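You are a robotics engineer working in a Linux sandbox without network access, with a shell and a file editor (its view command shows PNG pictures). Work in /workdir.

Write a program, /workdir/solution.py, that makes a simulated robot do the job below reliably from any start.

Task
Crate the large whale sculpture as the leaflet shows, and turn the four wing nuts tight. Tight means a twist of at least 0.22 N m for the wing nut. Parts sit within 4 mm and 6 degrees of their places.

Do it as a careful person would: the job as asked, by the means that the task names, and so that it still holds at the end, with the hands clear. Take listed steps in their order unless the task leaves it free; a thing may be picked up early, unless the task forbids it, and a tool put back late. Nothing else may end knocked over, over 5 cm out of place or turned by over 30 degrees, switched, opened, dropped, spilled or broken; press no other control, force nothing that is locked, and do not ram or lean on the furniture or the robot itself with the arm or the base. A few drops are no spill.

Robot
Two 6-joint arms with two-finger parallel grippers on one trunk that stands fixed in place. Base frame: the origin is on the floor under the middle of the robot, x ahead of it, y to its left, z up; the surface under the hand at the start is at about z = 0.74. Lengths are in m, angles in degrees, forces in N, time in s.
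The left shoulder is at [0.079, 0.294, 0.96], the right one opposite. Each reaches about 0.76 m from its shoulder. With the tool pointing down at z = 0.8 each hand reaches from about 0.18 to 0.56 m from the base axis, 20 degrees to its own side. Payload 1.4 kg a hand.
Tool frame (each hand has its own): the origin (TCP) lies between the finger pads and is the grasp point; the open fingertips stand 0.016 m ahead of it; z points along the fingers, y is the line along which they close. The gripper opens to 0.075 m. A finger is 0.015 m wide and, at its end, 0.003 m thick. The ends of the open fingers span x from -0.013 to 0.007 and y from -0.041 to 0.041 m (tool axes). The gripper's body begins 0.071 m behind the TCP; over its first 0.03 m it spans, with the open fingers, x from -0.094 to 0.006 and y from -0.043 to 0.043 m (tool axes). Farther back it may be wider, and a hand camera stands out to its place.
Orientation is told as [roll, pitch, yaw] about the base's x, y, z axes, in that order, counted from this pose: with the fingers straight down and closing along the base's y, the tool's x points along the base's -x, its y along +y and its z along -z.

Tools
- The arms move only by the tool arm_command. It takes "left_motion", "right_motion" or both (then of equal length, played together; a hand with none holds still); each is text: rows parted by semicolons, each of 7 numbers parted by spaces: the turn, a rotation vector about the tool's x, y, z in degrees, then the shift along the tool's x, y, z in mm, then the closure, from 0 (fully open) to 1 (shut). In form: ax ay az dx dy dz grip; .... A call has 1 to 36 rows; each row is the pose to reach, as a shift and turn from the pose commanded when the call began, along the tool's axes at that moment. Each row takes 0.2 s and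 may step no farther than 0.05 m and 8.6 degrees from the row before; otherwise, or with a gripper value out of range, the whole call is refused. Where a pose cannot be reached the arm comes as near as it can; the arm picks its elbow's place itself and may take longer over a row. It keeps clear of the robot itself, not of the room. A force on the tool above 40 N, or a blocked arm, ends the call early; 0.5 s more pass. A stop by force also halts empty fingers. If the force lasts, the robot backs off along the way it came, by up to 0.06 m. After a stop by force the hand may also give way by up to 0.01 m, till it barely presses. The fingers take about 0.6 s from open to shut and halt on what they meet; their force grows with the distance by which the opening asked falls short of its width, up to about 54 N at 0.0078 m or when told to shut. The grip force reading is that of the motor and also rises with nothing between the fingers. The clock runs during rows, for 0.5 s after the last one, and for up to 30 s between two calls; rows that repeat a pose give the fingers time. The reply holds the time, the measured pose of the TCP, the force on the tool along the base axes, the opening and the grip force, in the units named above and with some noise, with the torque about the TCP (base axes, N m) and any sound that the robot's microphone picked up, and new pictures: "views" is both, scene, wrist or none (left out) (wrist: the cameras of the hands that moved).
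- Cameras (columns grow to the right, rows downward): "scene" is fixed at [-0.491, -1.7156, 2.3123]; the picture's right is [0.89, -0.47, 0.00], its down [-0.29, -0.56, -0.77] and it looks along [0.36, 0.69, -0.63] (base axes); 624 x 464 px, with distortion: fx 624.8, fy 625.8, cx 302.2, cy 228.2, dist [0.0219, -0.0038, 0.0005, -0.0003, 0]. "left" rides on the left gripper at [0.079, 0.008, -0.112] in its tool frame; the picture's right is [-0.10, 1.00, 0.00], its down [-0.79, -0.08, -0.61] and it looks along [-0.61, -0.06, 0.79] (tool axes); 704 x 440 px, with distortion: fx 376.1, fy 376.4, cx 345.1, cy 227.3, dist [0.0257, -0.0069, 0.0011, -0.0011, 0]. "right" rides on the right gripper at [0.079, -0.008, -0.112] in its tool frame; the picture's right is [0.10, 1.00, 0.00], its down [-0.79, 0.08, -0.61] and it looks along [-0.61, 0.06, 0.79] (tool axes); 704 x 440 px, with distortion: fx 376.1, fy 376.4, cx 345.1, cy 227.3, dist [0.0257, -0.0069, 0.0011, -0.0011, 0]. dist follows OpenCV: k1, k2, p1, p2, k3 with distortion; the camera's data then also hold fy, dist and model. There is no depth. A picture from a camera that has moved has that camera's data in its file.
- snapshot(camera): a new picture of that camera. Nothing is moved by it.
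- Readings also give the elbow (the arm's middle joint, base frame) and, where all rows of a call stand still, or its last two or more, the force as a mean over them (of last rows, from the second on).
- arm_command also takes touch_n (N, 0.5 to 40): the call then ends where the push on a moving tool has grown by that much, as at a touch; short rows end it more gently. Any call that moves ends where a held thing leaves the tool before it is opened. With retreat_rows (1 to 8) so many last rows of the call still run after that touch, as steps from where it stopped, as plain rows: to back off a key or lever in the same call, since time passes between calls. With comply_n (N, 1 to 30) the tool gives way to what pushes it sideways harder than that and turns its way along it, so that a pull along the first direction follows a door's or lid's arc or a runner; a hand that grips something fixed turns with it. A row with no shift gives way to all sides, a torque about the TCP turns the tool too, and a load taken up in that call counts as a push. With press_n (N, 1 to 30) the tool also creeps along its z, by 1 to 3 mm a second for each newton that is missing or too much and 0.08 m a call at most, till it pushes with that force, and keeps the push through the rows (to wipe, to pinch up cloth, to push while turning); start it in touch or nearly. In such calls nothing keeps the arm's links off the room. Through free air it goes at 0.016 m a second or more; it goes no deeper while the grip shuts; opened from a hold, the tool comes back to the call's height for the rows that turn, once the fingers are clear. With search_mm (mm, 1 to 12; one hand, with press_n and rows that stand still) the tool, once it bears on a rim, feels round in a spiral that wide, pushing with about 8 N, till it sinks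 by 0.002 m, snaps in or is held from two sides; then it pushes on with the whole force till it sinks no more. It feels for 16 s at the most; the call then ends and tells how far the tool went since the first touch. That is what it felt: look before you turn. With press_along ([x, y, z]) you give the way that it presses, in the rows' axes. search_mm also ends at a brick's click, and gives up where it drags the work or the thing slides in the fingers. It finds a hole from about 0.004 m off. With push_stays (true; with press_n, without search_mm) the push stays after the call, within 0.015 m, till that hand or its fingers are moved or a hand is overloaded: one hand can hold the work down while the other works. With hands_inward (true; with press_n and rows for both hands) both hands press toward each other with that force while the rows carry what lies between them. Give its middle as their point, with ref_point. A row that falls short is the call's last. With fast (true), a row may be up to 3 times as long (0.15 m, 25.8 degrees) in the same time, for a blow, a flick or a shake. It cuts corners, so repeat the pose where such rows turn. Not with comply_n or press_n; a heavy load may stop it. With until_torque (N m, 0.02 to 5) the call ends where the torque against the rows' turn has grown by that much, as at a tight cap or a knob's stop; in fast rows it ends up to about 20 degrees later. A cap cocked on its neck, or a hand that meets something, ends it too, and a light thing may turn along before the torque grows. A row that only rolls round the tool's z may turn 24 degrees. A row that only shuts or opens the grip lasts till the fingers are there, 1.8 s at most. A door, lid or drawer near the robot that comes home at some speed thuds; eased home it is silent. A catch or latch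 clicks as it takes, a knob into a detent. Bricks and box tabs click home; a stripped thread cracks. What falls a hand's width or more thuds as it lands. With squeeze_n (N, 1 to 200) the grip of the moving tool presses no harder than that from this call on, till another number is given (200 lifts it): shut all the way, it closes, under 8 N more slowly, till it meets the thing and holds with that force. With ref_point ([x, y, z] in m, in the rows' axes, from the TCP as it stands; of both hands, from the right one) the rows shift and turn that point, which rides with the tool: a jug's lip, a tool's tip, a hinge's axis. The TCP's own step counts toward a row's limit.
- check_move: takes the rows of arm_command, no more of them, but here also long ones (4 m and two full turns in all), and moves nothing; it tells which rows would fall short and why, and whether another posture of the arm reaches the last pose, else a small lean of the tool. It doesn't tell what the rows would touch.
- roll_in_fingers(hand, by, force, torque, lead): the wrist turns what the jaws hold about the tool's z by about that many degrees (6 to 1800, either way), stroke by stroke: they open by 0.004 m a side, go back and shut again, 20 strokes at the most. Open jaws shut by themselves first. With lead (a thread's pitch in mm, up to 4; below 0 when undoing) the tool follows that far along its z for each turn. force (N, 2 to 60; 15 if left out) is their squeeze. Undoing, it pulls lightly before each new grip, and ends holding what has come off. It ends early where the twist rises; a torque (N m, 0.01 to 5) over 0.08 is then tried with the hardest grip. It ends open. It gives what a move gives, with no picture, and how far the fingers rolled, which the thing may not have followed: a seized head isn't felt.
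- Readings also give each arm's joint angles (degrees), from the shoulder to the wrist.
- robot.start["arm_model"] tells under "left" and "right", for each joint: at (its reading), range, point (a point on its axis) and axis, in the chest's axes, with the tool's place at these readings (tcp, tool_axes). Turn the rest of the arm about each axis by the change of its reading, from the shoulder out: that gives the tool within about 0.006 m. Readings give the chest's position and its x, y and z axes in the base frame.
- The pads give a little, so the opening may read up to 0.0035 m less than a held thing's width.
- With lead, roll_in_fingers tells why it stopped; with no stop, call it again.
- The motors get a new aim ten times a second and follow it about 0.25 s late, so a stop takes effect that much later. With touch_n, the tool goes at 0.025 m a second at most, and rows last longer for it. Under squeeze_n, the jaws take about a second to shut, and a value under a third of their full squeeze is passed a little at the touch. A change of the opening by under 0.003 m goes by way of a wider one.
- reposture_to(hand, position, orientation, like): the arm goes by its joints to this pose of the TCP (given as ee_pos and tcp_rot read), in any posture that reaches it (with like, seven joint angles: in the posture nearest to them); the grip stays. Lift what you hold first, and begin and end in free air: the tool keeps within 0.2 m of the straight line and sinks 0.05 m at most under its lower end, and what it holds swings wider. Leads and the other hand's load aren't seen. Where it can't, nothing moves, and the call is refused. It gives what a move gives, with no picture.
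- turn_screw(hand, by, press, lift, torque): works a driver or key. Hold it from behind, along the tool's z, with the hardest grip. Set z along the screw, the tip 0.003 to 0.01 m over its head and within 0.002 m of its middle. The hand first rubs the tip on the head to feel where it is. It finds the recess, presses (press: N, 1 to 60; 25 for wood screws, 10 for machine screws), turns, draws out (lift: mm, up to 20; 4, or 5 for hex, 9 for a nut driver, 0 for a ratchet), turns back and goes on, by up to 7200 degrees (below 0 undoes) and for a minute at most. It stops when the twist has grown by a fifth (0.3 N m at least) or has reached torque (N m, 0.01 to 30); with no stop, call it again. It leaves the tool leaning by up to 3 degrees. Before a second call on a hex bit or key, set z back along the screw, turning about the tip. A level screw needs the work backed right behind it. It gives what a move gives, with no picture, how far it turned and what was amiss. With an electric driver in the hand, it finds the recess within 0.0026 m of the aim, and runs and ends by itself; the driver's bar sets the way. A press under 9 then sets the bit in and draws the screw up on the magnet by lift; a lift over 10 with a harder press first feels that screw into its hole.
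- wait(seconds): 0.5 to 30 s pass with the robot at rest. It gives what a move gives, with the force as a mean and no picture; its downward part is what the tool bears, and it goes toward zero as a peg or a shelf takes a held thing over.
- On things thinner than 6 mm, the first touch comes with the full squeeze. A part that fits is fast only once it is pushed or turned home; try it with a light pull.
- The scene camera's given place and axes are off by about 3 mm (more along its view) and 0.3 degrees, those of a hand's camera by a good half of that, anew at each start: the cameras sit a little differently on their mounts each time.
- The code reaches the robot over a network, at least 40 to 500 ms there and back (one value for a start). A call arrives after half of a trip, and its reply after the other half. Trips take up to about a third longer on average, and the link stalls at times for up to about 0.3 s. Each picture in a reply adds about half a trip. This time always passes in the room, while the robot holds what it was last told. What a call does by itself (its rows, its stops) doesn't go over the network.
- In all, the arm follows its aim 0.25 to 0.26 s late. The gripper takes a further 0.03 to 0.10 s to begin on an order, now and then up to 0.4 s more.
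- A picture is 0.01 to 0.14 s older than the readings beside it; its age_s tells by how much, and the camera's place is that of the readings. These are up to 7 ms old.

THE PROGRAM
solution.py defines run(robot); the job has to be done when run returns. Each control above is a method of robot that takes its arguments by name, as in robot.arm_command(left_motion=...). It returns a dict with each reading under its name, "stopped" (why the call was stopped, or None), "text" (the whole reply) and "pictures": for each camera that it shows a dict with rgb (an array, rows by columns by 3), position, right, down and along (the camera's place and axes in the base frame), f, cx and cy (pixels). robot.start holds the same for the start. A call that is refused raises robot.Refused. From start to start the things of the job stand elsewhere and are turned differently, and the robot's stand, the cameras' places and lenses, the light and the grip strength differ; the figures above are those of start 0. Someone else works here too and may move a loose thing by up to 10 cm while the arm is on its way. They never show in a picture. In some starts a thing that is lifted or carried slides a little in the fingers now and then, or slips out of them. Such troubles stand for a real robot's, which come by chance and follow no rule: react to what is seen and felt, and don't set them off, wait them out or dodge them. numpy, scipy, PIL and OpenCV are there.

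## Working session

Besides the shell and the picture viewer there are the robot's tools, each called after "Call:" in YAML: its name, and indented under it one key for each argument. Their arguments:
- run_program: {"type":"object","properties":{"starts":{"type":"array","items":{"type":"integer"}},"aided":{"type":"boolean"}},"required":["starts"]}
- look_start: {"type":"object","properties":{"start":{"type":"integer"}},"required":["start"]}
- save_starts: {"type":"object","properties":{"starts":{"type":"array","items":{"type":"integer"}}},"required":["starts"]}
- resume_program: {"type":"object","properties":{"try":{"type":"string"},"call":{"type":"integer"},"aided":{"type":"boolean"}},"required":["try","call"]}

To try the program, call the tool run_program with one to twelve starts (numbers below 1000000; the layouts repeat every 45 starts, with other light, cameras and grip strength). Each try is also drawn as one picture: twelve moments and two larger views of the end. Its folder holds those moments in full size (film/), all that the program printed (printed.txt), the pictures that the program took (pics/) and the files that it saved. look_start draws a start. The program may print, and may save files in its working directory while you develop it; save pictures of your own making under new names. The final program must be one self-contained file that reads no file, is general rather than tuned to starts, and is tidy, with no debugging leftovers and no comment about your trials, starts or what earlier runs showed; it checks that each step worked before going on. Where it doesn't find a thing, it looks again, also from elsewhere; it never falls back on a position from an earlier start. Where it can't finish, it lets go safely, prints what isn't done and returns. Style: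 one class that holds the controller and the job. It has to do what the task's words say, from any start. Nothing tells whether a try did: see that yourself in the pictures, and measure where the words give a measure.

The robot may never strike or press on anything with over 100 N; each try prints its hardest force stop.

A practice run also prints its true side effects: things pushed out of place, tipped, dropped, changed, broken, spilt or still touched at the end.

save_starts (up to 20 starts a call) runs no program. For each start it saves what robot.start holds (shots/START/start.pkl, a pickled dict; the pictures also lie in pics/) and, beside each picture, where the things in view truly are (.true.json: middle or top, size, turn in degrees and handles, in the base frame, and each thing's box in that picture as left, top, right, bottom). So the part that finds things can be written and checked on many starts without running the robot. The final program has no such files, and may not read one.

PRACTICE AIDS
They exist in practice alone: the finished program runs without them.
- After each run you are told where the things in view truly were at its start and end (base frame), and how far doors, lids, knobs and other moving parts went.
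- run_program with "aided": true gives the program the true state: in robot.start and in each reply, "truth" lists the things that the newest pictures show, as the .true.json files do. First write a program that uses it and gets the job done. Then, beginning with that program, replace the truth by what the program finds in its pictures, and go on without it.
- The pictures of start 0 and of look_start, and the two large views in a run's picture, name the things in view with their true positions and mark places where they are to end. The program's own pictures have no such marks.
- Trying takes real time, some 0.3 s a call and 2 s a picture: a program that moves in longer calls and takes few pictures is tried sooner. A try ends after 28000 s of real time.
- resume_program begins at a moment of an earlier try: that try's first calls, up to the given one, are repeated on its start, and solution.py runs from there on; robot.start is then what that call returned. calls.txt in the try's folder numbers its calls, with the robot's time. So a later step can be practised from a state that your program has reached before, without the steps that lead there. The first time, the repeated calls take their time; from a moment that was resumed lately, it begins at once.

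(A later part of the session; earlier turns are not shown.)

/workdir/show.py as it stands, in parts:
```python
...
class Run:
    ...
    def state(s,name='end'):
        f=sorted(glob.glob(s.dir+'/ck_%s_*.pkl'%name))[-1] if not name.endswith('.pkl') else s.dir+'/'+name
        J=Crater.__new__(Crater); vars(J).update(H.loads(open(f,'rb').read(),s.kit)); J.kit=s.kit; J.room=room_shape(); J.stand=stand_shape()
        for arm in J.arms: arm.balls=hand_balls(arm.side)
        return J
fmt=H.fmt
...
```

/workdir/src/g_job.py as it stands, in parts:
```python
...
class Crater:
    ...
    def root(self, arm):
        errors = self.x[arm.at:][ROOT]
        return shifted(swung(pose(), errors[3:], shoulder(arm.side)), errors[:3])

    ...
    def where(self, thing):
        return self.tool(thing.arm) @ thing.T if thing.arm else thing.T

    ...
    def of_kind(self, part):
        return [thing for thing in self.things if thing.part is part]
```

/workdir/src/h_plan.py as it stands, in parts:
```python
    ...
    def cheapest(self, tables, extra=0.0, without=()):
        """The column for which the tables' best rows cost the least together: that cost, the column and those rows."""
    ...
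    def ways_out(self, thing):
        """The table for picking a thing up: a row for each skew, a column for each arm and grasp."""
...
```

```bash
cd /workdir; cat src/h_plan.py src/i_carry.py
```

```text
    # ------------------------------------------------------------ choosing grasps

    def reach_costs(self, arm, tools, rise):
        """How awkward it is to hold something at these tool poses, to lift it by rise and to back off from it."""
        costs = np.full(tools.shape[:-2], np.inf)
        wrists = apply(tools, (-0.044, 0, -0.1663))
        some = ((tools[..., 2, 2] < 0.1) & (apply(tools, (0.083, 0, -0.118))[..., 2] > (TABLE + 15) * MM)
                & (norm(wrists - self.frames(arm)[0][:3, 3]) < 0.62))
        some[some] = np.isfinite(strain(joints_for(arm.side, inv(self.root(arm)) @ tools[some]), -12))
        if some.any():
            rise = np.broadcast_to(rise, some.shape)[some]
            poses = np.array([tools[some], shifted(tools[some], np.outer(rise, EZ)), tools[some] @ pose(EZ * -STANDOFF)])
            postures = self.readings_for(arm, poses)
            twisted = np.abs(postures - postures[0]).max((0, 2)) > 60 * DEG
            costs[some] = np.where(twisted, np.inf, strain(postures).max(0) + 0.5 * (1 + tools[some][:, 2, 2]))
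        return costs

    def room_costs(self, arm, tools, openings, rise, scenery):
        """How tight it is for the hand at these tool poses, on the way to them and on the way up from them."""
        poses = [tools @ pose(EZ * -back) for back in np.linspace(0, STANDOFF, 4)]
        poses += [shifted(tools, np.outer(rise * up, EZ)) for up in np.linspace(0, 1, 2 + int(rise.max() / 0.02))[1:]]
        openings = openings - np.where(np.arange(len(poses)) < 4, 0, PLAY)[:, None]
        gaps = self.clearance(arm, self.readings_for(arm, np.array(poses)), openings, scenery, beside=PARKED).min(0)
        return np.where(gaps > 1 * MM, 2 * np.maximum(1 - gaps / (8 * MM), 0) ** 2, np.inf)

    def make_table(self, thing, arms, tools, openings, rise, extra):
        """Choices of a tool pose, in rows and columns; the room for the hand is checked only for the promising ones."""
        arms, openings, rise, extra = (np.broadcast_to(a, tools.shape[:2]) for a in (arms, openings, rise, extra))
        table = Record(thing=thing, arms=arms, tools=tools, openings=openings, rise=rise, costs=extra.copy(),
                       checked=np.zeros(arms.shape, bool))
        for a, arm in enumerate(self.arms):
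            own = (arms == a) & np.isfinite(extra)
            table.costs[own] += self.reach_costs(arm, tools[own], rise[own])
        return table

    def cheapest(self, tables, extra=0.0, without=()):
        """The column for which the tables' best rows cost the least together: that cost, the column and those rows."""
        while True:
            totals = extra + sum(table.costs.min(0) for table in tables)
            columns = np.argsort(totals)[:min(30, np.isfinite(totals).sum())]
            if not len(columns):
                return np.inf, 0, [0] * len(tables)
            rows = [table.costs[:, columns].argmin(0) for table in tables]
            if all(table.checked[row[0], columns[0]] for table, row in zip(tables, rows)):
                return totals[columns[0]], columns[0], [row[0] for row in rows]
            for table, row in zip(tables, rows):
                self.check_room(table, row, columns, without)

    def check_room(self, table, rows, columns, without=()):
        for a, arm in enumerate(self.arms):
            own = (table.arms[rows, columns] == a) & ~table.checked[rows, columns]
            at = rows[own], columns[own]
            if own.any():
                scenery = self.obstacles(table.thing, *without)
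                table.costs[at] += self.room_costs(arm, table.tools[at], table.openings[at], table.rise[at], scenery)
                table.checked[at] = True

    def lift_of(self, thing):
        """How far straight up a thing has to be taken to be free."""
        shape, heights = thing.part.shape, np.arange(5, 140, 5) * MM
        points = apply(thing.T, np.vstack([shape.edges[::4, :3], shape.tubes[::4, :3]])) + heights[:, None, None] * EZ
        near = gaps_to(self.scenery(thing), points, 0.0, 5 * MM).min(1) < 4 * MM
        return max(20 * MM, heights[near].max(initial=0) + 8 * MM)

    def ways_out(self, thing):
        """The table for picking a thing up: a row for each skew, a column for each arm and grasp."""
        part, tools, openings, extra = thing.part, [], [], []
        for skew in part.skews:
            G = pose(part.pinches, turn(skew)) @ shifted(part.grasps, -part.pinches)
            opening = np.minimum(part.widths + PLAY + norm(skew) * 0.045, OPEN)
            middles, radii = spread_hand(self.right.balls, opening - 0.5 * PLAY)
            clear = (gaps_to([(part.shape, pose())], apply(G, middles), radii, 1 * MM).min(1) > 0) | (norm(skew) == 0)
            turned = thing.T @ G @ inv(part.grasps)
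            if norm(skew) and abs(thing.T[2, :3] @ unit(skew)) > 0.9:
                corners = apply(turned[clear], part.shape.edges[::12, :3])
                clear[clear] = gaps_to(self.obstacles(thing), corners, 0.0, 5 * MM).min(1, initial=1.0) > 2 * MM
            tools.append(thing.T @ G)
            openings.append(opening)
            extra.append(np.where(clear, norm(skew) * 5 + (norm(skew) > 0), np.inf))
        return self.make_table(thing, np.repeat([0, 1], len(part.grasps)), np.tile(tools, (1, 2, 1, 1)), np.tile(openings, 2),
                               self.lift_of(thing), np.tile(extra + part.costs, 2))

    def ways_in(self, thing, seat):
        """The table for putting a thing in its seat: a row for each pose at which it may be let go."""
        part = thing.part
        turns = about(2, np.arange(0, 180, 15) * DEG) if part is self.kit.nut else [pose()]
        targets, drops = map(np.array, zip(*[(shifted(seat.T, EZ * drop) @ T @ twin, [drop])
                                             for drop in seat.drops for T in turns for twin in part.twins]))
        table = self.make_table(thing, np.repeat([0, 1], len(part.grasps)), np.tile(targets[:, None] @ part.grasps, (1, 2, 1, 1)),
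                                np.tile(part.widths + PLAY, 2), seat.rise - drops + 12 * MM,
                                drops / (15 * MM) + (drops > 0) + np.tile(part.costs, 2))
        table.targets = targets
        return table

    def make_move(self, cost, out, row, column, seat, target):
        return Record(cost=cost, thing=out.thing, arm=self.arms[out.arms[row, column]], opening=out.openings[row, column],
                      reach=inv(out.thing.T) @ out.tools[row, column], grasp=column % len(out.thing.part.grasps),
                      lift=out.rise[row, column], seat=seat, target=target)

    def move_to_seat(self, out, seat, way):
        cost, column, rows = self.cheapest([out, way])
        return self.make_move(cost, out, rows[0], column, seat, way.targets[rows[1]])

    def spots(self, thing):
        """Poses at which the thing could stand for a while, with the cost of each."""
        shape = thing.part.shape
        places = grid(np.array([(self.bench[0, 0] + 0.04, -0.42), (0.2, 0.46)]), 25 * MM, TABLE * MM)
        tries = shifted(about(2, np.arange(0, 360, 15) * DEG), places[:, None]).reshape(-1, 4, 4)
        skin = np.vstack([shape.core[:10], shape.edges[::1 + len(shape.edges) // 40, :3]])
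        for points in (skin[:4], skin):
            points = apply(tries, points)
            gaps = np.minimum(gaps_to([(self.room, pose()), *self.obstacles(thing)], points, 0.0, 30 * MM),
                              points[..., 0] - self.bench[0, 0] - 10 * MM).min(1)
            tries, gaps = tries[gaps > 10 * MM], gaps[gaps > 10 * MM]
        return tries, 1 - gaps / (30 * MM)

    def good_columns(self, table, count=12):
        """For each arm, some well-differing columns of a table that have room for the hand."""
        columns = np.flatnonzero(np.isfinite(table.costs.min(0)))
        for _ in range(3):
            self.check_room(table, table.costs[:, columns].argmin(0), columns)
        costs, grasps = np.where(table.checked, table.costs, np.inf).min(0), table.thing.part.grasps
        return [a * len(grasps) + k for a, own in enumerate(costs.reshape(2, -1)) for k in varied(grasps, own, count)]

    def move_to_spot(self, out, ways, shun=None):
        """The first of two moves to the seats of ways, with the thing put down between them.
        With no ways: a move to where it is easy to reach, and out of the way of the point shun."""
        thing, part = out.thing, out.thing.part
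        spots, extra = self.spots(thing)
        firsts = self.good_columns(out)
        halves = [[(column, np.where(out.checked, out.costs, np.inf)[:, column].min()) for column in firsts],
                  [(column, way.costs[:, column].min()) for way in ways for column in self.good_columns(way, 8)]]
        if not ways:
            halves.pop()
            extra = extra + 8 * np.min([norm(spots[:, :2, 3] - self.frames(arm)[0][:2, 3]) for arm in self.arms], 0)
        if shun is not None:
            extra = extra + np.where(norm(spots[:, :3, 3] - shun) < 0.22, np.inf, 0)
        if not all(halves) or not len(spots):
            return Record(cost=np.inf)
        tables = []
        for half in halves:
            columns, costs = map(np.array, zip(*half))
            arms, grasps = np.divmod(columns, len(part.grasps))
            tables.append(self.make_table(thing, arms[:, None], spots @ part.grasps[grasps, None], part.widths[grasps, None] + PLAY,
                                          20 * MM, (costs + 0.5 * part.costs[grasps])[:, None]))
        cost, spot, rows = self.cheapest(tables, extra)
        column = firsts[rows[0]]
        return self.make_move(cost + 3, out, np.where(out.checked, out.costs, np.inf)[:, column].argmin(), column, None, spots[spot])

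    def move_blocker(self, thing):
        """A move that takes away a loose neighbour which keeps the hands from the thing."""
        for other in sorted(self.things, key=lambda other: norm(other.T[:3, 3] - thing.T[:3, 3]))[1:5]:
            if len(other.part.grasps) and not other.seat and np.isfinite(self.cheapest([self.ways_out(thing)], 0, [other])[0]):
                move = self.move_to_spot(self.ways_out(other), [], thing.T[:3, 3])
                if np.isfinite(move.cost):
                    return move
        return Record(cost=np.inf)

    def plan(self, seats):
        """The next move toward filling these seats, which all take the same part."""
        loose = [thing for thing in self.of_kind(seats[0].part) if not thing.seat]
        outs, ways = [self.ways_out(thing) for thing in loose], [self.ways_in(loose[0], seat) for seat in seats]
        moves = [[self.move_to_seat(out, seat, way) for seat, way in zip(seats, ways)] for out in outs]
        pairs = zip(*linear_sum_assignment([[min(move.cost, 9) for move in row] for row in moves]))
        best = min((moves[i][j] for i, j in pairs), key=lambda move: move.cost)
        if best.cost > 6:
            best = min([best] + [self.move_to_spot(out, ways) for out in outs], key=lambda move: move.cost)
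        for out in outs:
            if not np.isfinite(best.cost) and any(np.isfinite(way.costs.min()) for way in ways):
                best = self.move_to_spot(out, []) if np.isfinite(self.cheapest([out])[0]) else self.move_blocker(out.thing)
        best.outs, best.ways = outs, ways
        return best

    # ------------------------------------------------------------ picking up

    def loosen(self, thing, cov):
        """Widens the filter's doubt about a thing that may have moved."""
        self.P[thing.at:thing.at + 6, thing.at:thing.at + 6] += cov

    def slipping(self, thing, shift_mm, turn_deg):
        """The covariance of a held thing's sliding between the pads."""
        A = adjoint(inv(thing.T) @ pose(apply(thing.T, thing.pinch)))
        return A @ spread(np.array([1, 0.1, 1]) * shift_mm, np.array([0.1, 1, 0.1]) * turn_deg) @ A.T

    def look(self, arm, *things):
        """Takes a picture and corrects the filter by the base, by what is seated near the things, and by the things."""
        view = self.picture(arm)
        self.track(view, self.base)
        middle = np.mean([self.where(thing)[:3, 3] for thing in things], 0)
        marks = [t for t in self.things if t.seat and among(t.part, (self.kit.post, self.kit.lid)) and not among(t, things)]
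        for mark in sorted(marks, key=lambda t: norm(t.T[:3, 3] - middle))[:2]:
            self.track(view, mark)
        view.fits = [self.track(view, thing) for thing in things]
        return view

    def check_bench(self, view, but):
        """Marks the loose things that ought to be in the view and are not."""
        for thing in self.things:
            if thing is not self.base and thing is not but and not thing.seat and not thing.arm:
                if norm(thing.T[:3, 3] - view.T[:3, 3]) < 0.35:
                    fit = self.track(view, thing)
                    thing.lost = fit.seen > 40 and fit.share < 0.4

    def pick(self, move):
        """Comes to the thing in two looks, grips it and lifts it."""
        arm, thing, part = move.arm, move.thing, move.thing.part
        first = thing.T
        self.make_room(arm, self.readings_for(arm, np.array([shifted(first @ move.reach, EZ * up) for up in (0, move.lift)])))
        near = first @ move.reach @ pose(EZ * -STANDOFF)
        far = self.readings_for(arm, shifted(near @ pose(np.outer((-0.05, -0.025, 0), EZ)), EZ * 0.04))
        for q in far[np.isfinite(strain(far)) & (self.clearance(arm, far, OPEN, self.obstacles()) > 15 * MM)][:1]:
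            self.travel(arm, q, OPEN)
            self.loosen(thing, self.resting(thing.T, 1, 1))
            view = self.look(arm, thing)
            self.check_bench(view, thing)
            thing.lost = not view.fits[0].found and view.fits[0].seen > 10
            if any(t.lost and norm(t.T[:3, 3] - first[:3, 3]) < 0.2 for t in self.things):
                raise RuntimeError("something near the " + part.name + " has moved")
        self.travel(arm, self.readings_for(arm, thing.T @ move.reach @ pose(EZ * -STANDOFF)), move.opening)
        self.loosen(thing, self.resting(thing.T, 0.3, 0.3))
        thing.lost = not self.look(arm, thing).fits[0].found
        if thing.lost:
            raise RuntimeError("the " + part.name + " is not where it was")
        goal = thing.T @ move.reach
        self.settle(arm, goal @ pose(EZ * -STANDOFF), 2.5 * MM, tries=1)
        if self.slide(arm, goal, 10 * MM):
            self.slide(arm, goal @ pose(EZ * -STANDOFF))
            raise RuntimeError("the hand met something on its way to the " + part.name)
        self.settle(arm, goal, 0.8 * MM, tries=2)
        self.grip(arm, thing, move.grasp)
        self.slide(arm, shifted(self.tool(arm), EZ * move.lift), 12 * MM)
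        self.check_hold(arm, 1.0, 2.0)

    def grip(self, arm, thing, k):
        """Shuts the fingers, which square the thing between them."""
        part, seen = thing.part, inv(self.tool(arm)) @ thing.T
        self.set_opening(arm, 0.0)
        planned, thing.pinch, thing.width = inv(part.grasps[k]), part.pinches[k], part.widths[k]
        shift = (apply(seen, thing.pinch) - apply(planned, thing.pinch)) * (1, 0, 1)
        thing.seat, arm.held = None, thing
        self.reset(thing, shifted(planned, shift), spread(0.4, 0.6), arm)
        self.loosen(thing, self.slipping(thing, 0.6, 1.0))

    def check_hold(self, arm, shift_mm, turn_deg, *cameras):
        """Makes sure that the arm still holds its thing, and sees how it now sits in the fingers."""
        thing = arm.held
        if arm.width < thing.width - 6 * MM:
            self.drop_claim(arm).lost = True
            raise RuntimeError("the " + thing.part.name + " is not in the fingers")
        self.loosen(thing, self.slipping(thing, shift_mm, turn_deg))
        found = []
        for camera in cameras or [arm]:
            view = self.look(camera, thing)
            if not view.fits[0].found and view.fits[0].seen > 20 and not any(found):
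                self.loosen(thing, self.slipping(thing, 4, 8))
                view.fits[0] = self.track(view, thing)
            found.append(view.fits[0].found)
        return any(found)

    def drop_claim(self, arm):
        """The thing that the arm held is taken to stay where it is now."""
        thing, T = arm.held, self.where(arm.held)
        arm.held = None
        self.reset(thing, T, spread(1.0, 1.0))
        return thing

    # ------------------------------------------------------------ putting down

    def tool_for(self, arm, T):
        """The tool's pose that puts the held thing at T."""
        return T @ inv(arm.held.T)

    def miss(self, thing, T):
        """How far each of the thing's corners is from where it would be at the pose T."""
        corners = np.vstack(thing.part.shape.corners)
        return apply(self.where(thing), corners) - apply(T, corners)

    def key_points(self, part, T):
        """Points round the underside of a part at T, which show whether it goes in."""
        shape = part.shape
        points = shape.middle + (shape.half + 2 * MM) * [(x, y, z) for x in (-1, 1) for y in (-1, 1) for z in (-1, 1)]
        points = apply(T, points)
        low = points[:, 2] < points[:, 2].mean()
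        return np.where(low[:, None], points + 6 * MM * EZ, np.minimum(points, (9, 9, points[:, 2].min() + 30 * MM)))

    def post_helper(self, arm, T, tools):
        """Brings the other hand's camera to where it sees the held thing at T from the side, clear of these tool poses."""
        helper, points = self.other(arm), self.key_points(arm.held.part, T)
        beside = self.readings_for(arm, tools)
        own = unit(points.mean(0) - apply(tools[-1], arm.mount[:3, 3]))
        goal = self.vantage(helper, points, (0.2, 0.25, 0.31, 0.38, 0.46),
                            lambda sights: 1.5 * (sights @ own) ** 2 + 3 * (sights[:, 2] + 0.55) ** 2, np.vstack([arm.q, beside]))
        if goal is None:
            self.make_room(arm, beside)
            return [arm]
        if norm(goal - helper.q) > 0:
            self.travel(helper, goal, 0.0)
        return [arm, helper]

    def true_seat(self, seat):
        """A slat's place is between the grooves of its two posts, as they stand."""
        if not among(seat.part, (self.kit.long, self.kit.short)):
            return seat.T
        ends = []
        for sign in (-1, 1):
            end = apply(seat.T, EX * sign * seat.part.shape.half[0])
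            post = min(self.of_kind(self.kit.post), key=lambda t: norm(t.T[:2, 3] - end[:2]))
            grooves = apply(post.T, np.array([(x, y, z) for x, y in ((11, 0), (0, 11)) for z in (0, 95)]) * MM)
            ends.append(min(grooves, key=lambda p: norm(p - (*end[:2], POST_TOP * MM))))
        along = ends[1] - ends[0]
        return pose((*np.mean(ends, 0)[:2], seat.T[2, 3]), turn(EZ * np.arctan2(along[1], along[0])))

    def bear_down(self, arm, poses, forces, **options):
        """Takes the held thing through poses, one a row, bearing down on its middle with these forces."""
        tools, down = self.tool_for(arm, poses), np.outer(forces, -EZ)
        lever = apply(poses, arm.held.part.shape.middle) - tools[:, :3, 3]
        return self.drive(arm, self.readings_for(arm, tools), push=np.c_[down, np.cross(lever, down)], **options)

    def enter(self, arm, seat, way, cameras):
        """Feeds the held thing into the mouth of its seat; way is its pose there relative to the seat.
        The joints stick and slip by more than the parts' play, so the thing is set down lightly till it goes in."""
        thing, lead = arm.held, np.zeros(3)
        self.check_hold(arm, 1.5, 3.0, *cameras)
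        self.slide(arm, self.tool_for(arm, shifted(self.true_seat(seat) @ way, EZ * (seat.rise + 4 * MM))), 6 * MM)
        self.check_hold(arm, 0.15, 0.15, *cameras)
        for attempt in range(40):
            mouth = shifted(self.true_seat(seat) @ way, EZ * seat.rise)
            aside = turn(EZ * 2.4 * attempt) @ EX * 0.3 * MM * np.sqrt(max(attempt - 2, 0) % 20)
            heights = np.outer((4, 4, 2.7, 1.4, 0, -1.2, -2.4, -3, -3), EZ * MM)
            poses = shifted(mouth, aside + lead + heights)
            poses[0] = shifted(self.where(thing), EZ * (3 * MM - self.miss(thing, mouth)[:, 2].min()))
            self.bear_down(arm, poses, np.array([0, 0, 0, 0, 0, 0.3, 0.6, 1, 1]) * 3)
            miss = self.miss(thing, mouth)
            self.note(arm, "peck", miss)
            lead = np.clip(lead - 0.35 * (miss.mean(0) - aside) * (1, 1, 0), -3 * MM, 3 * MM)
            if miss[:, 2].mean() < -1.5 * MM or attempt % 4 == 3:
                self.check_hold(arm, 0.5, 1.0, *cameras)
                self.note(arm, "entered", self.miss(thing, mouth))
                if self.miss(thing, mouth)[:, 2].max() < -1.2 * MM:
                    return
        raise RuntimeError("the " + thing.part.name + " does not go into its place")

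    def note(self, *arguments):
        pass

    def let_go(self, arm, back=STANDOFF):
        """Opens the fingers a little and draws them back; gives the thing."""
        self.set_opening(arm, arm.held.width + 0.7 * PLAY)
        thing = self.drop_claim(arm)
        self.slide(arm, self.tool(arm) @ pose(EZ * -back), 10 * MM)
        return thing

    def put_in(self, arm, seat, target):
        """Carries the held thing to its seat and lets it go there."""
        thing, drop = arm.held, (apply(target, seat.part.shape.middle) - apply(seat.T, seat.part.shape.middle))[2]
        way = inv(seat.T) @ shifted(target, -drop * EZ)
        mouth = shifted(seat.T @ way, EZ * seat.rise)
        hover, low = self.tool_for(arm, shifted(mouth, EZ * 12 * MM)), self.tool_for(arm, target)
        cameras = self.post_helper(arm, mouth, np.array([low, low @ pose(EZ * -STANDOFF), hover]))
        self.travel(arm, self.readings_for(arm, hover))
        cameras = [camera for camera in cameras if not self.parked(camera)]
        if seat.part is self.kit.whale:
            self.check_hold(arm, 1.5, 3.0, *cameras)
            self.slide(arm, self.tool_for(arm, shifted(target, EZ * 6 * MM)), 6 * MM)
            self.check_hold(arm, 0.3, 0.5, *cameras)
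        else:
            self.enter(arm, seat, way, cameras)
        top = self.miss(thing, seat.T @ way)[:, 2].mean()
        heights = np.r_[np.linspace(top, drop, 2 + int(abs(top - drop) / (5 * MM)))[1:], drop, drop, drop]
        forces = np.r_[np.zeros(len(heights) - 3), 1.5, 3, 3] * (drop < 1 * MM)
        self.bear_down(arm, shifted(self.true_seat(seat) @ way, np.outer(heights, EZ)), forces)
        self.note(arm, "bottom", self.miss(thing, seat.T @ way))
        self.let_go(arm)
        self.reset(thing, self.true_seat(seat) @ way if drop or seat.part is not self.kit.whale else thing.T, spread(1.0, 1.0))
        fits = [self.look(camera, thing).fits[0] for camera in cameras]
        self.note(arm, "left", self.miss(thing, seat.T @ way))
        thing.lost = not any(fit.found for fit in fits)
        if not thing.lost:
            thing.T = thing.T @ inv(way)
            self.reset(thing, thing.T, spread(0.3, 0.3))
            thing.seat, seat.thing = seat, thing

    def put_down(self, arm, target):
        """Stands the held thing on the bench."""
        thing = arm.held
        self.travel(arm, self.readings_for(arm, self.tool_for(arm, shifted(target, EZ * 20 * MM))))
        self.check_hold(arm, 1.5, 3.0)
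        self.slide(arm, self.tool_for(arm, shifted(target, EZ * 3 * MM)), 8 * MM)
        self.slide(arm, self.tool_for(arm, shifted(target, EZ * -2 * MM)), 3 * MM, push=0.0, hold=1)
        self.note(arm, "down", self.miss(thing, target))
        self.let_go(arm)
        self.reset(thing, pose((*thing.T[:2, 3], target[2, 3]), target[:3, :3]), self.resting(target, 2, 2))
        thing.lost = not self.look(arm, thing).fits[0].found

    def carry(self, move):
        self.pick(move)
        if move.seat:
            self.put_in(move.arm, move.seat, move.target)
        else:
            self.put_down(move.arm, move.target)
```

```bash
cd /workdir; cat harness.py dev.py solution.py sim.py show.py t_c.py replay.py
```

```text
import glob,pickle,sys,time,json,os,io,traceback
os.environ.setdefault('OMP_NUM_THREADS','1');os.environ.setdefault('OPENBLAS_NUM_THREADS','1')
_src=''.join(open(_f).read() for _f in sorted(glob.glob('/workdir/src/*.py')))
import linecache; linecache.cache['all.py']=(len(_src),None,_src.splitlines(True),'all.py')
exec(compile(_src,'all.py','exec'))
cv2.setNumThreads(1)
np.set_printoptions(precision=2,suppress=True,linewidth=200)
U6=np.repeat([MM,DEG],3)
def parts_of(kit):
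    d={p.name:p for p in vars(kit).values() if isinstance(p,Record)}
    for n,(a,b) in kit.racks.items(): d[n+' rack']=a; d[n+' rack empty']=b
    return d
def dumps(obj,kit):
    ids={id(p):n for n,p in parts_of(kit).items()}
    f=io.BytesIO(); P=pickle.Pickler(f); P.persistent_id=lambda o:ids.get(id(o)) if isinstance(o,Record) else None; P.dump(obj); return f.getvalue()
def loads(b,kit):
    P=pickle.Unpickler(io.BytesIO(b)); d=parts_of(kit); P.persistent_load=lambda n:d[n]; return P.load()
def fmt(T): return '(%.1f %.1f %.1f|%s)'%(*(T[:3,3]/MM),' '.join('%.1f'%a for a in Rotation.from_matrix(T[:3,:3]).as_euler('xyz',degrees=True)))
SKIP=('robot','kit','room','stand','log','shots','last_view','out','t0')
class Dev(Crater):
    def __init__(self,robot,resume=None):
        self.log=[];self.shots=[];self.last_view=None;self.n=0;self.clock=0;self.out=open('trace.txt','a');self.t0=time.time()
        if resume is None: Crater.__init__(self,robot); return
        self.robot,self.kit,self.room,self.stand=robot,make_kit(),room_shape(),stand_shape()
        vars(self).update(loads(open(resume,'rb').read(),self.kit))
        for arm in self.arms: arm.lookouts=lookouts(arm.side); arm.balls=hand_balls(arm.side)
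        print('resumed',resume,self.clock,robot.start['clock'])
    def say(self,*a,show=False):
        s='[%d %.0f] '%(self.n,self.clock)+' '.join(str(x) for x in a); self.out.write(s+'\n'); self.out.flush()
        if show: print(s)
    def flush_view(self):
        v=self.last_view
        if v is not None:
            self.shots.append(dict(n=v.n,arm=v.arm.name,T=self.tool(v.arm)@v.arm.mount,mount=v.arm.mount,q=v.q,width=v.arm.width,prior=v.prior,T0=v.T0,tag=getattr(v,'tag',''),
                things=[(t.part,self.where(t)) for t in self.things],free=np.packbits(v.free)[::1].tobytes() if False else cv2.imencode('.png',v.free)[1]))
            self.last_view=None
    def call(self,control,**a):
        self.flush_view()
        r=Crater.call(self,control,**a); self.n+=1; self.clock=r['clock']
        self.log.append((self.n,control,a,{k:v for k,v in r.items() if k!='pictures'},[self.tool(x) for x in self.arms],[x.aim for x in self.arms]))
        if r.get('stopped'): self.say('STOPPED',control,r['stopped'])
        if 'sound' in r['text'].lower(): self.say('SOUND',[l for l in r['text'].split('\n') if 'sound' in l.lower()])
        return r
    def picture(self,arm):
        v=Crater.picture(self,arm); v.n=self.n; v.prior=[self.where(t) for t in self.things]; v.T0=v.T; v.q=arm.q; self.last_view=v; return v
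    def track(self,view,thing,*a,**k):
        T0=inv(self.tool(view.arm))@self.where(thing); f=Crater.track(self,view,thing,*a,**k)
        if f.seen: self.say('  track',view.arm.name,thing.part.name,'ok' if f.found else 'NO','share %.2f seen %.0f sur %.0f'%(f.share,f.seen,getattr(f,'surprise',0)),offset(T0,inv(self.tool(view.arm))@self.where(thing))/U6)
        return f
    def detect(self,views,part,*a,**k):
        t=time.process_time(); F=Crater.detect(self,views,part,*a,**k)
        self.say('detect',part.name,'%.1fs'%(time.process_time()-t),*['\n      %s share %.2f merit %.0f lead %.0f'%(fmt(f.T),f.share,f.merit,f.lead) for f in F]); return F
    def note(self,arm,tag,miss):
        self.say(tag,'mean',miss.mean(0)/MM,'z %.1f..%.1f'%(miss[:,2].min()/MM,miss[:,2].max()/MM),'xy max %.1f'%(norm(miss[:,:2]).max()/MM),'F',arm.force,'w %.1f'%(arm.width/MM))
    def settle(self,arm,goal,within,*a,**k):
        n=self.n; m=Crater.settle(self,arm,goal,within,*a,**k); self.say('settle %.2f in %d'%(m/MM,self.n-n)); return m
    def carry(self,m):
        G=m.thing.part.grasps[m.grasp]
        self.say('MOVE',m.thing.part.name,fmt(m.thing.T),m.arm.name,'tilt %.0f/%.0f skew %.0f'%(np.degrees(np.arccos(-(m.thing.T@m.reach)[2,2])),np.degrees(np.arccos(-(m.target@G)[2,2])),norm(offset(G,m.reach)[3:])/DEG),'pinch',m.thing.part.pinches[m.grasp]/MM,'cost %.1f'%m.cost,'seat' if m.seat else 'spot',fmt(m.target))
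        Crater.carry(self,m)
    def grip(self,arm,thing,k):
        Crater.grip(self,arm,thing,k); self.say('grip w %.1f'%(arm.width/MM))
    def checkpoint(self,name):
        self.flush_view()
        open('ck_%s_%d.pkl'%(name,self.n),'wb').write(dumps({k:v for k,v in vars(self).items() if k not in SKIP},self.kit)); self.save()
    def save(self):
        self.flush_view()
        open('log.pkl','wb').write(dumps((self.log,self.shots),self.kit))
def guarded(J,f):
    try: f()
    except Exception as e:
        J.say(traceback.format_exc()); print(traceback.format_exc()[-200:])
    J.checkpoint('end'); J.say('end cpu %.0f wall %.0f'%(time.process_time(),time.time()-J.t0),show=True)
import glob,pickle,sys,time,json,os
os.environ.setdefault('OMP_NUM_THREADS','1');os.environ.setdefault('OPENBLAS_NUM_THREADS','1')
_src=''.join(open(_f).read() for _f in sorted(glob.glob('/workdir/src/*.py')))
import linecache; linecache.cache['all.py']=(len(_src),None,_src.splitlines(True),'all.py')
exec(compile(_src,'all.py','exec'))
from tools_sheet import sheet
np.set_printoptions(precision=4,suppress=True,linewidth=170)
U6=np.repeat([MM,DEG],3)
def start(i): return pickle.load(open(f'/workdir/shots/{i}/start.pkl','rb'))
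def pics(run,tags=None):
    out=[]
    for k,(tag,o,cmd) in enumerate(pickle.load(open(f'/workdir/runs/{run}/log.pkl','rb'))):
        if tags is None or tag in tags:
            for c,p in o['pictures'].items(): out.append((k,tag,c,p,o))
    return out
def draw(v,items,s=1,crop=None,flip=True,rgb=None,colours=None,mask=False):
    """items: [(shape,T)]"""
    im=np.clip(v.smooth,0,255).astype(np.uint8) if rgb is None else rgb
    im=np.ascontiguousarray(im[...,::-1])
    if mask: im[v.free==0]=im[v.free==0]//2+np.array([60,0,0],np.uint8)
    im=cv2.resize(im,None,fx=s,fy=s,interpolation=cv2.INTER_CUBIC)
    for k,(shape,T) in enumerate(items):
        p,t=visible_edges(v,shape,T,items[:k]+items[k+1:])
        if len(p)==0: continue
        for u in (project(v,apply(T,p))+0.5)*s-0.5:
            cv2.circle(im,(int(round(u[0]*8)),int(round(u[1]*8))),5 if s<2 else 9,colours[k] if colours else (255,0,255),-1,cv2.LINE_AA,3)
    if crop is not None: im=im[max(0,int(crop[1]*s)):int(crop[3]*s),max(0,int(crop[0]*s)):int(crop[2]*s)]
    return np.ascontiguousarray(im[::-1,::-1] if flip else im)
def ortho(views,origin,du,dv,nu,nv,res,grid=10):
    U,V=np.meshgrid(np.arange(nu/res)*res,np.arange(nv/res)*res)
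    X=(np.array(origin)+U[...,None]*np.array(du)+V[...,None]*np.array(dv))*MM
    L=[]
    for v in views:
        uv=project(v,X).astype(np.float32)
        im=cv2.remap(v.smooth,uv,None,cv2.INTER_CUBIC); m=cv2.remap(v.free,uv,None,cv2.INTER_NEAREST)
        im[m==0]=np.nan; L.append(im)
    import warnings; warnings.simplefilter('ignore')
    im=np.clip(np.nan_to_num(np.nanmedian(L,0)),0,255)[...,::-1].astype(np.uint8).copy()
    a0=np.dot(origin,du);b0=np.dot(origin,dv)
    for a in np.arange(np.ceil(a0/grid)*grid,a0+nu,grid):
        x=int(round((a-a0)/res)); cv2.line(im,(x,0),(x,8),(255,255,0)); 
        if a%(2*grid)==0 or grid/res>40: cv2.putText(im,'%d'%(a*np.sum(du)),(x-10,20),0,0.35,(255,255,0))
    for b in np.arange(np.ceil(b0/grid)*grid,b0+nv,grid):
        y=int(round((b-b0)/res)); cv2.line(im,(0,y),(8,y),(255,255,0)); cv2.putText(im,'%d'%(b*np.sum(dv)),(10,y+4),0,0.35,(255,255,0))
    return im
def rough_mask(v,h):
    P=np.array([(243,160),(232,162),(15,365),(15,440),(650,440),(630,360),(455,178),(440,178),(432,230),(432,345),(235,345),(252,220)])
    if h=='left': P=P*[-1,1]+[686,0]
    m=np.zeros_like(v.free); cv2.fillPoly(m,[P.astype(np.int32)],1); 
    P2=np.array([(232,162),(190,205),(75,290),(15,365),(235,345)]);P3=np.array([(455,178),(490,220),(590,295),(630,360),(432,345)])
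    for Q in(P2,P3): cv2.fillPoly(m,[(Q*[-1,1]+[686,0] if h=='left' else Q).astype(np.int32)],1)
    v.free&=1-cv2.dilate(m,np.ones((13,13),np.uint8))
import sys
sys.path.insert(0,'/workdir')
from harness import *
def run(robot):
    J=Dev(robot,resume='/workdir/runs/016_start8/ck_low_286.pkl')
    def job():
        for name in ('lower slats','upper slats','lid'):
          for part in (J.kit.long,J.kit.short,J.kit.lid):
            seats=[s for s in J.steps[name] if s.part is part]
            for _ in range(2*len(seats)+2):
                op=[s for s in seats if not s.thing]
                if not op: break
                m=J.plan(op); J.carry(m); J.checkpoint(name[:3])
                J.say('done',m.thing.part.name,fmt(m.thing.T),'lost' if m.thing.lost else '',show=True)
                if m.thing.lost: return
    guarded(J,job)
from dev import *
import harness as H, tools_lay
fmt=H.fmt
BASES=pickle.load(open('/workdir/tmp/bases.pkl','rb'))
KIT=make_kit()
def world(i):
    J=Crater.__new__(Crater); J.kit=kit=KIT; J.room=room_shape(); J.stand=stand_shape(); J.steps=make_steps(kit)
    J.arms=[Record(name=n,side=s,at=k*ARM_STATES,balls=hand_balls(s),q=PARKED.copy(),play=np.zeros(6),sag=np.zeros(6),grip=0,held=None,width=0.0,
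        mount=np.array([[.1*s,-.79,-.61,.079],[1,.08*s,.06*s,-.008*s],[0,-.61,.79,-.112],[0,0,0,1]])) for k,(n,s) in enumerate((('left',-1),('right',1)))]
    J.left,J.right=J.arms
    J.x=np.zeros(2*ARM_STATES); J.P=np.eye(2*ARM_STATES)*1e-8; b=BASES[i%45]
    for a in J.arms: J.x[a.at+30:a.at+33]=-b
    J.things=[]; J.base=J.add_thing(kit.base,pose(),np.zeros((6,6))); J.bench=np.array([[-0.215,-0.6],[0.268,0.55]])
    T=tools_lay.things(i%45); names={'foam cradle':kit.cradle,'large whale sculpture':kit.whale,'corner post':kit.post,'crate lid':kit.lid}
    Z=np.zeros((6,6))
    for t in T:
        if t['name'] in names:
            c=(np.array(t['centre'])-b)/MM; J.add_thing(names[t['name']],flat(c[0],c[1],TABLE,t['yaw']),Z)
    for n in ('long','short'):
        S=[t for t in T if t['name']==n+' slat']
        if len(S)<4: print('  only',len(S),n,end='')
        if not S: continue
        c=(np.mean([t['centre'] for t in S],0)-b)/MM; R=flat(c[0],c[1],TABLE,S[0]['yaw'])
        J.add_thing(kit.racks[n][1],R,Z)
        for p in rack_places(): J.add_thing(getattr(kit,n),R@p,Z)
    rng=np.random.default_rng(i)
    while len(J.of_kind(kit.nut))<4:
        P=flat(rng.uniform(-200,185),rng.uniform(-290,200),TABLE,rng.uniform(0,180))
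        if P[0,3]+b[0]>0.2 and min(distance(s,apply(inv(Q),P[:3,3]+EZ*0.005)) for s,Q in J.scenery())>0.035: J.add_thing(kit.nut,P,Z)
    return J
def describe(J,p):
    G=p.thing.part.grasps[p.grasp]; sk=norm(offset(G,p.reach)[3:])/DEG; return '%s%.0f/%.0f%s:%.1f'%(p.arm.name[0],np.degrees(np.arccos(-(p.thing.T@p.reach)[2,2])),np.degrees(np.arccos(-(p.target@G)[2,2])),'s%.0f'%sk if sk>1 else '',p.cost)
def dry(i):
    J=world(i); out=[]; bad=[]
    for name,seats in J.steps.items():
        o=[]
        for part in {id(s.part):s.part for s in seats}.values():
            for _ in range(10):
                op=[s for s in seats if s.part is part and not s.thing]; loose=[t for t in J.of_kind(part) if not t.seat]
                if not op or not loose: break
                p=J.plan(op)
                if not np.isfinite(p.cost):
                    o.append('X[out %s in %s]'%('/'.join(''.join('LR'[a] for a in(0,1) if np.isfinite(J.cheapest([x],np.where(x.arms[0]==a,0,np.inf))[0])) or '-' for x in p.outs),'/'.join(''.join('LR'[a] for a in(0,1) if np.isfinite(J.cheapest([w],np.where(w.arms[0]==a,0,np.inf))[0])) or '-' for w in p.ways)))
                    bad.append(name+':'+part.name[:5]+o[-1])
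                    for s,t in zip(op,loose): s.thing=t; t.seat=s; t.T=s.T
                    break
                o.append(('' if p.thing.part is part else '<'+p.thing.part.name+'>')+describe(J,p)+('' if p.seat else '*')+('' if not p.seat or abs((p.target@pose(part.shape.middle))[2,3]-(p.seat.T@pose(part.shape.middle))[2,3])<1e-3 else 'v%.0f'%(((p.target@pose(part.shape.middle))[2,3]-(p.seat.T@pose(part.shape.middle))[2,3])/MM)))
                if p.seat: p.seat.thing=p.thing; p.thing.seat=p.seat; p.thing.T=p.seat.T
                else: p.thing.T=p.target
            else: bad.append(name+' LOOP')
        hard=[x for x in o if x[0]!='X' and (float(x.split(':')[1].split('v')[0].strip('*'))>5 or '*' in x)]
        if hard: bad.append(name[:3]+'{'+' '.join(hard[:4])+'}')
        out.append(name[:5]+' '+' '.join(o))
    return out,bad
if __name__=='__main__':
    for i in eval(sys.argv[1]):
        t=time.time(); out,bad=dry(i)
        print(i,BASES[i][:2].round(2),'%.0fs'%(time.time()-t),*(['\n     '+o for o in out] if len(sys.argv)>2 else bad),flush=True)
from dev import *
import harness as H
class Run:
    def __init__(s,name,kit=None):
        s.dir='/workdir/runs/'+name; s.kit=kit or make_kit(); s.log,s.shots=H.loads(open(s.dir+'/log.pkl','rb').read(),s.kit)
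    def view(s,sh):
        if isinstance(sh,int): sh=[x for x in s.shots if x['n']==sh][0]
        N=[e[0] for e in s.log if 'views' in e[2]]; F=sorted(glob.glob(s.dir+'/pics/*.png'),key=lambda f:int(f.split('/')[-1].split('_')[0]))[-len(N):]
        f=F[N.index(sh['n'])][:-4]; assert f.endswith(sh['arm'])
        p=json.load(open(f+'.json')); p=p.get('camera',p)
        p['rgb']=cv2.imread(f+'.png')[...,::-1]; p.setdefault('f',p.get('fx'))
        v=make_view(p); v.T=sh['T']; v.free=cv2.imdecode(sh['free'],0); v.sh=sh; v.rgb=p['rgb']; v.items=[(pt.shape,T) for pt,T in sh['things']]; v.arm=Record(mat=None)
        return v
    def state(s,name='end'):
        f=sorted(glob.glob(s.dir+'/ck_%s_*.pkl'%name))[-1] if not name.endswith('.pkl') else s.dir+'/'+name
        J=Crater.__new__(Crater); vars(J).update(H.loads(open(f,'rb').read(),s.kit)); J.kit=s.kit; J.room=room_shape(); J.stand=stand_shape()
        for arm in J.arms: arm.balls=hand_balls(arm.side)
        return J
fmt=H.fmt
if __name__=='__main__':
    # show.py run n1,n2,.. [cols] [scale] [crop x0,y0,x1,y1] [raw]
    R=Run(sys.argv[1]); a=sys.argv[2]
    ns=[x['n'] for x in R.shots if int(a.split('-')[0])<=x['n']<=int(a.split('-')[1])] if '-' in a else [int(x) for x in a.split(',')]
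    cols=int(sys.argv[3]) if len(sys.argv)>3 else 3; sc=float(sys.argv[4]) if len(sys.argv)>4 else 0.7
    crop=[int(x) for x in sys.argv[5].split(',')] if len(sys.argv)>5 and ',' in sys.argv[5] else None
    ims=[]
    for n in ns:
        v=R.view(n); ims.append(draw(v,[] if 'raw' in sys.argv else v.items,max(sc,1),crop,rgb=v.rgb,mask='mask' in sys.argv))
    sheet(ims,'/workdir/tmp/a.png',cols,min(sc,1),ns)
from show import *
np.set_printoptions(precision=2,suppress=True,linewidth=220)
def data(run):
    R=Run(run); D=[]
    qs={}
    for i,(n,control,args,o,tools,aims) in enumerate(R.log):
        for k,(name,side) in enumerate((('left',-1),('right',1))):
            q=np.radians(np.delete(o[name+'_joint angles'],2))
            Rr=Rotation.from_euler("xyz", o[name + "_tcp_rot"], degrees=True).as_matrix() * (-1, 1, -1)
            fr=chain(side,q); w=np.repeat([1 / (0.05 * MM), 1 / (0.03 * DEG)], 3)
            A=np.vstack([jacobian(side,fr)*w[:,None],np.eye(6)*w[3]]); miss=offset(fr[6],pose(o[name+'_ee_pos'],Rr))*w
            q=q+np.linalg.lstsq(A,np.r_[miss,np.zeros(6)],rcond=None)[0]
            if name+'_motion' in args and name in qs:
                a0=joints_for(side,aims[k]); a1=joints_for(side,R.log[min(i+1,len(R.log)-1)][5][k])
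                D.append(Record(n=n,name=name,side=side,rows=args[name+'_motion'].count(';')+1,view='views' in args,q0=qs[name]/DEG,q1=q/DEG,a0=a0/DEG,a1=a1/DEG,F=np.array(o[name+'_wrist_force']),args=args,tool=tools[k],tq=weight_torques(side,fr),o=o))
            qs[name]=q
    return D
if __name__=='__main__':
    D=data(sys.argv[1]); a,b=map(int,sys.argv[2].split('-'))
    for d in D:
        if a<=d.n<=b: print(d.n,d.name[0],'%2d'%d.rows,'q',d.q1.round(0),'dq',d.q1-d.q0,'lead',d.a1-d.q1,'p',d.tool[:3,3]/MM,'F',d.F)
from show import *
class Fake:
    class Refused(Exception): pass
    def __init__(s,R):
        s.R=R; i=int(R.dir.split('start')[-1]); s.start=start(i) if os.path.exists('/workdir/shots/%d'%i) else R.start
    def arm_command(s,**k): return s.cur
def replay(name,upto=10**9,verbose=True,kit=None):
    R=Run(name,kit); r=Fake(R); J=Crater(r); J.kit=R.kit; J.base.part=R.kit.base; shots={x['n']:x for x in R.shots}; first=set(); views=[]
    for n,control,a,o,tools,aims in R.log:
        if n>upto: break
        if n not in shots: J.read(o); continue
        v=R.view(n); arm=getattr(J,v.sh['arm'])
        r.cur=dict(o,pictures={arm.name:dict(rgb=v.rgb,f=v.f[0],fy=v.f[1],cx=v.c[0],cy=v.c[1],dist=v.dist)})
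        v=J.picture(arm); v.n=n; T0=J.tool(arm); t=time.time()
        if arm.name not in first:
            ok=J.find_base(v); 
            if ok: first.add(arm.name)
            else: print('base not found',n); continue
        else:
            f=J.track(v,J.base)
            if verbose and f.seen: print(n,arm.name,f.found,'share %.2f seen %.0f sur %.0f'%(f.share,f.seen,f.surprise),(offset(T0,J.tool(arm))/U6).round(2),'%.2fs'%(time.time()-t))
        v.T=J.tool(arm)@arm.mount; v.slopes={}; views.append(v)
    return J,views
def ident(J,views,verbose=True):
    points=grid(BENCH,0.015,TABLE*MM)
    mat=np.any([J.colours(view)["mat"][cells(view,project(view,points))] for view in views],0)
    J.bench=np.percentile(points[mat,:2],(0.7,99.3),0)
    od=Crater.detect
    def det(self,views,part,*a,**k):
        t=time.time(); F=od(self,views,part,*a,**k)
        if verbose: print(part.name,'%.1fs'%(time.time()-t),*['\n      %s share %.2f merit %.0f lead %.0f'%(fmt(f.T),f.share,f.merit,f.lead) for f in F])
        return F
    Crater.detect=det
    try: return J.identify(views)
    finally: Crater.detect=od
if __name__=='__main__':
    J,views=replay(sys.argv[1]); print(ident(J,views[:int(sys.argv[2])]))
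    sheet([draw(v,J.scenery()) for v in views[:12]],'tmp/a.png',4,0.5,[v.n for v in views])
```

```bash
cd /workdir/runs; for d in *; do f=$(ls -tr $d/pics/* 2>/dev/null| head -1); echo $d $(stat -c %y $d/printed.txt | cut -c12-19) $(tail -1 $d/trace.txt 2>/dev/null); done; tail -3 012_start8/calls.txt; nproc; free -g
```

```text
002_start1
005_start7 18:35:12
006_start3 18:37:15
007_start7 18:44:42
008_start3 18:59:04
008_start5 18:59:05
008_start7 19:00:58
009_start0 19:42:55 [2 5] end cpu 1 wall 6
009_start3 19:42:52 [2 4] end cpu 1 wall 4
009_start7 19:42:54 [2 4] end cpu 1 wall 5
010_start0 19:50:04 [65 158] end cpu 32 wall 146
010_start3 19:49:59 [70 147] end cpu 30 wall 142
010_start7 19:49:45 [64 142] end cpu 25 wall 128
011_start3 21:01:21
011_start8 21:01:19
012_start3 21:50:11 [149 182] end cpu 20 wall 258
012_start8 21:56:19 [260 483] end cpu 39 wall 625
013_start3 22:12:50 [137 388] end cpu 7 wall 654
014_start3 22:29:38 [206 428] end cpu 4 wall 761
015_start8 22:43:05 [272 509] end cpu 3 wall 27
016_start8 22:48:18 [289 545] end cpu 6 wall 64
017_start8 22:54:19 [292 550] end cpu 1 wall 19
018_start8 22:56:57 [320 616] end cpu 1 wall 53
019_start8 22:58:14 [297 578] end cpu 1 wall 19
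020_start8 23:06:05 [481 931] end cpu 35 wall 398
258 479.8 s arm_command
259 480.9 s arm_command
260 482.7 s arm_command
2
               total        used        free      shared  buff/cache   available
Mem:               3           0           3           0           0           3
Swap:              0           0           0stat: cannot statx '002_start1/printed.txt': No such file or directory
```

```bash
cd /workdir; python -c "
from show import *
R=Run('016_start8'); J=R.state('ck_low_286.pkl')
for t in J.things: print(t.part.name,fmt(t.T),'seat' if t.seat else '',t.lost)
print(J.root(J.left)[:3,3],J.root(J.right)[:3,3])
for part,seats in ((J.kit.lid,J.steps['lid']),(J.kit.nut,J.steps['wing nuts'])):
    for t in J.of_kind(part):
        o=J.ways_out(t); print(part.name,[J.cheapest([o],np.where(o.arms[0]==a,0,np.inf))[0] for a in (0,1)])
"
```

```text
base (0.0 0.0 0.0|0.0 0.0 0.0)  False
long rack (-84.7 236.4 -26.7|-0.5 -0.1 -0.1)  False
short rack (-0.9 426.2 -26.0|0.4 -0.2 -5.0)  False
lid (-40.0 -450.2 -25.6|-0.1 0.0 1.2)  False
whale (0.5 -2.4 14.3|0.4 -4.6 -90.5) seat False
post (-63.7 -118.6 -4.3|0.0 0.4 -1.4) seat False
post (-63.0 118.2 -3.6|0.3 -0.1 -89.2) seat False
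post (63.3 -117.9 -4.6|-0.1 -0.0 91.0) seat False
post (63.3 118.0 -5.2|0.0 -0.1 178.8) seat False
cradle (-0.2 21.7 -4.5|-0.1 0.1 0.3) seat False
cradle (-0.0 -64.7 -4.5|-1.0 -0.1 0.9) seat False
nut (-133.3 126.3 -25.6|0.1 -0.0 71.1)  False
nut (165.8 3.6 -26.0|0.1 -0.0 0.5)  False
nut (127.3 -261.3 -26.0|-0.1 0.0 77.9)  False
nut (191.7 150.6 -25.9|0.0 -0.0 16.8)  False
long slat (-85.4 184.7 -20.9|-0.6 -0.1 -0.1)  False
long slat (-63.0 -0.7 0.0|-0.5 0.2 90.0) seat False
long slat (-84.7 253.2 -21.5|-0.6 -0.1 -0.1)  False
long slat (-85.2 287.5 -21.9|-0.6 -0.1 -0.0)  False
short slat (-5.4 370.7 -20.1|0.4 -0.0 -4.8)  False
short slat (-2.5 404.7 -20.2|0.4 -0.2 -4.8)  False
short slat (0.6 438.9 -20.0|0.4 -0.2 -4.9)  False
short slat (2.4 473.6 -19.7|0.4 -0.2 -4.8)  False
[-0.39  0.01 -0.77] [-0.38  0.02 -0.77]
lid [inf, np.float64(8.566522745057092e-07)]
nut [np.float64(0.9394125687292663), np.float64(1.177215638049031)]
nut [np.float64(4.1592419096499675), np.float64(1.8847787708672539)]
nut [inf, np.float64(1.0450896584331912)]
nut [np.float64(1.6642558695565497), inf]
```

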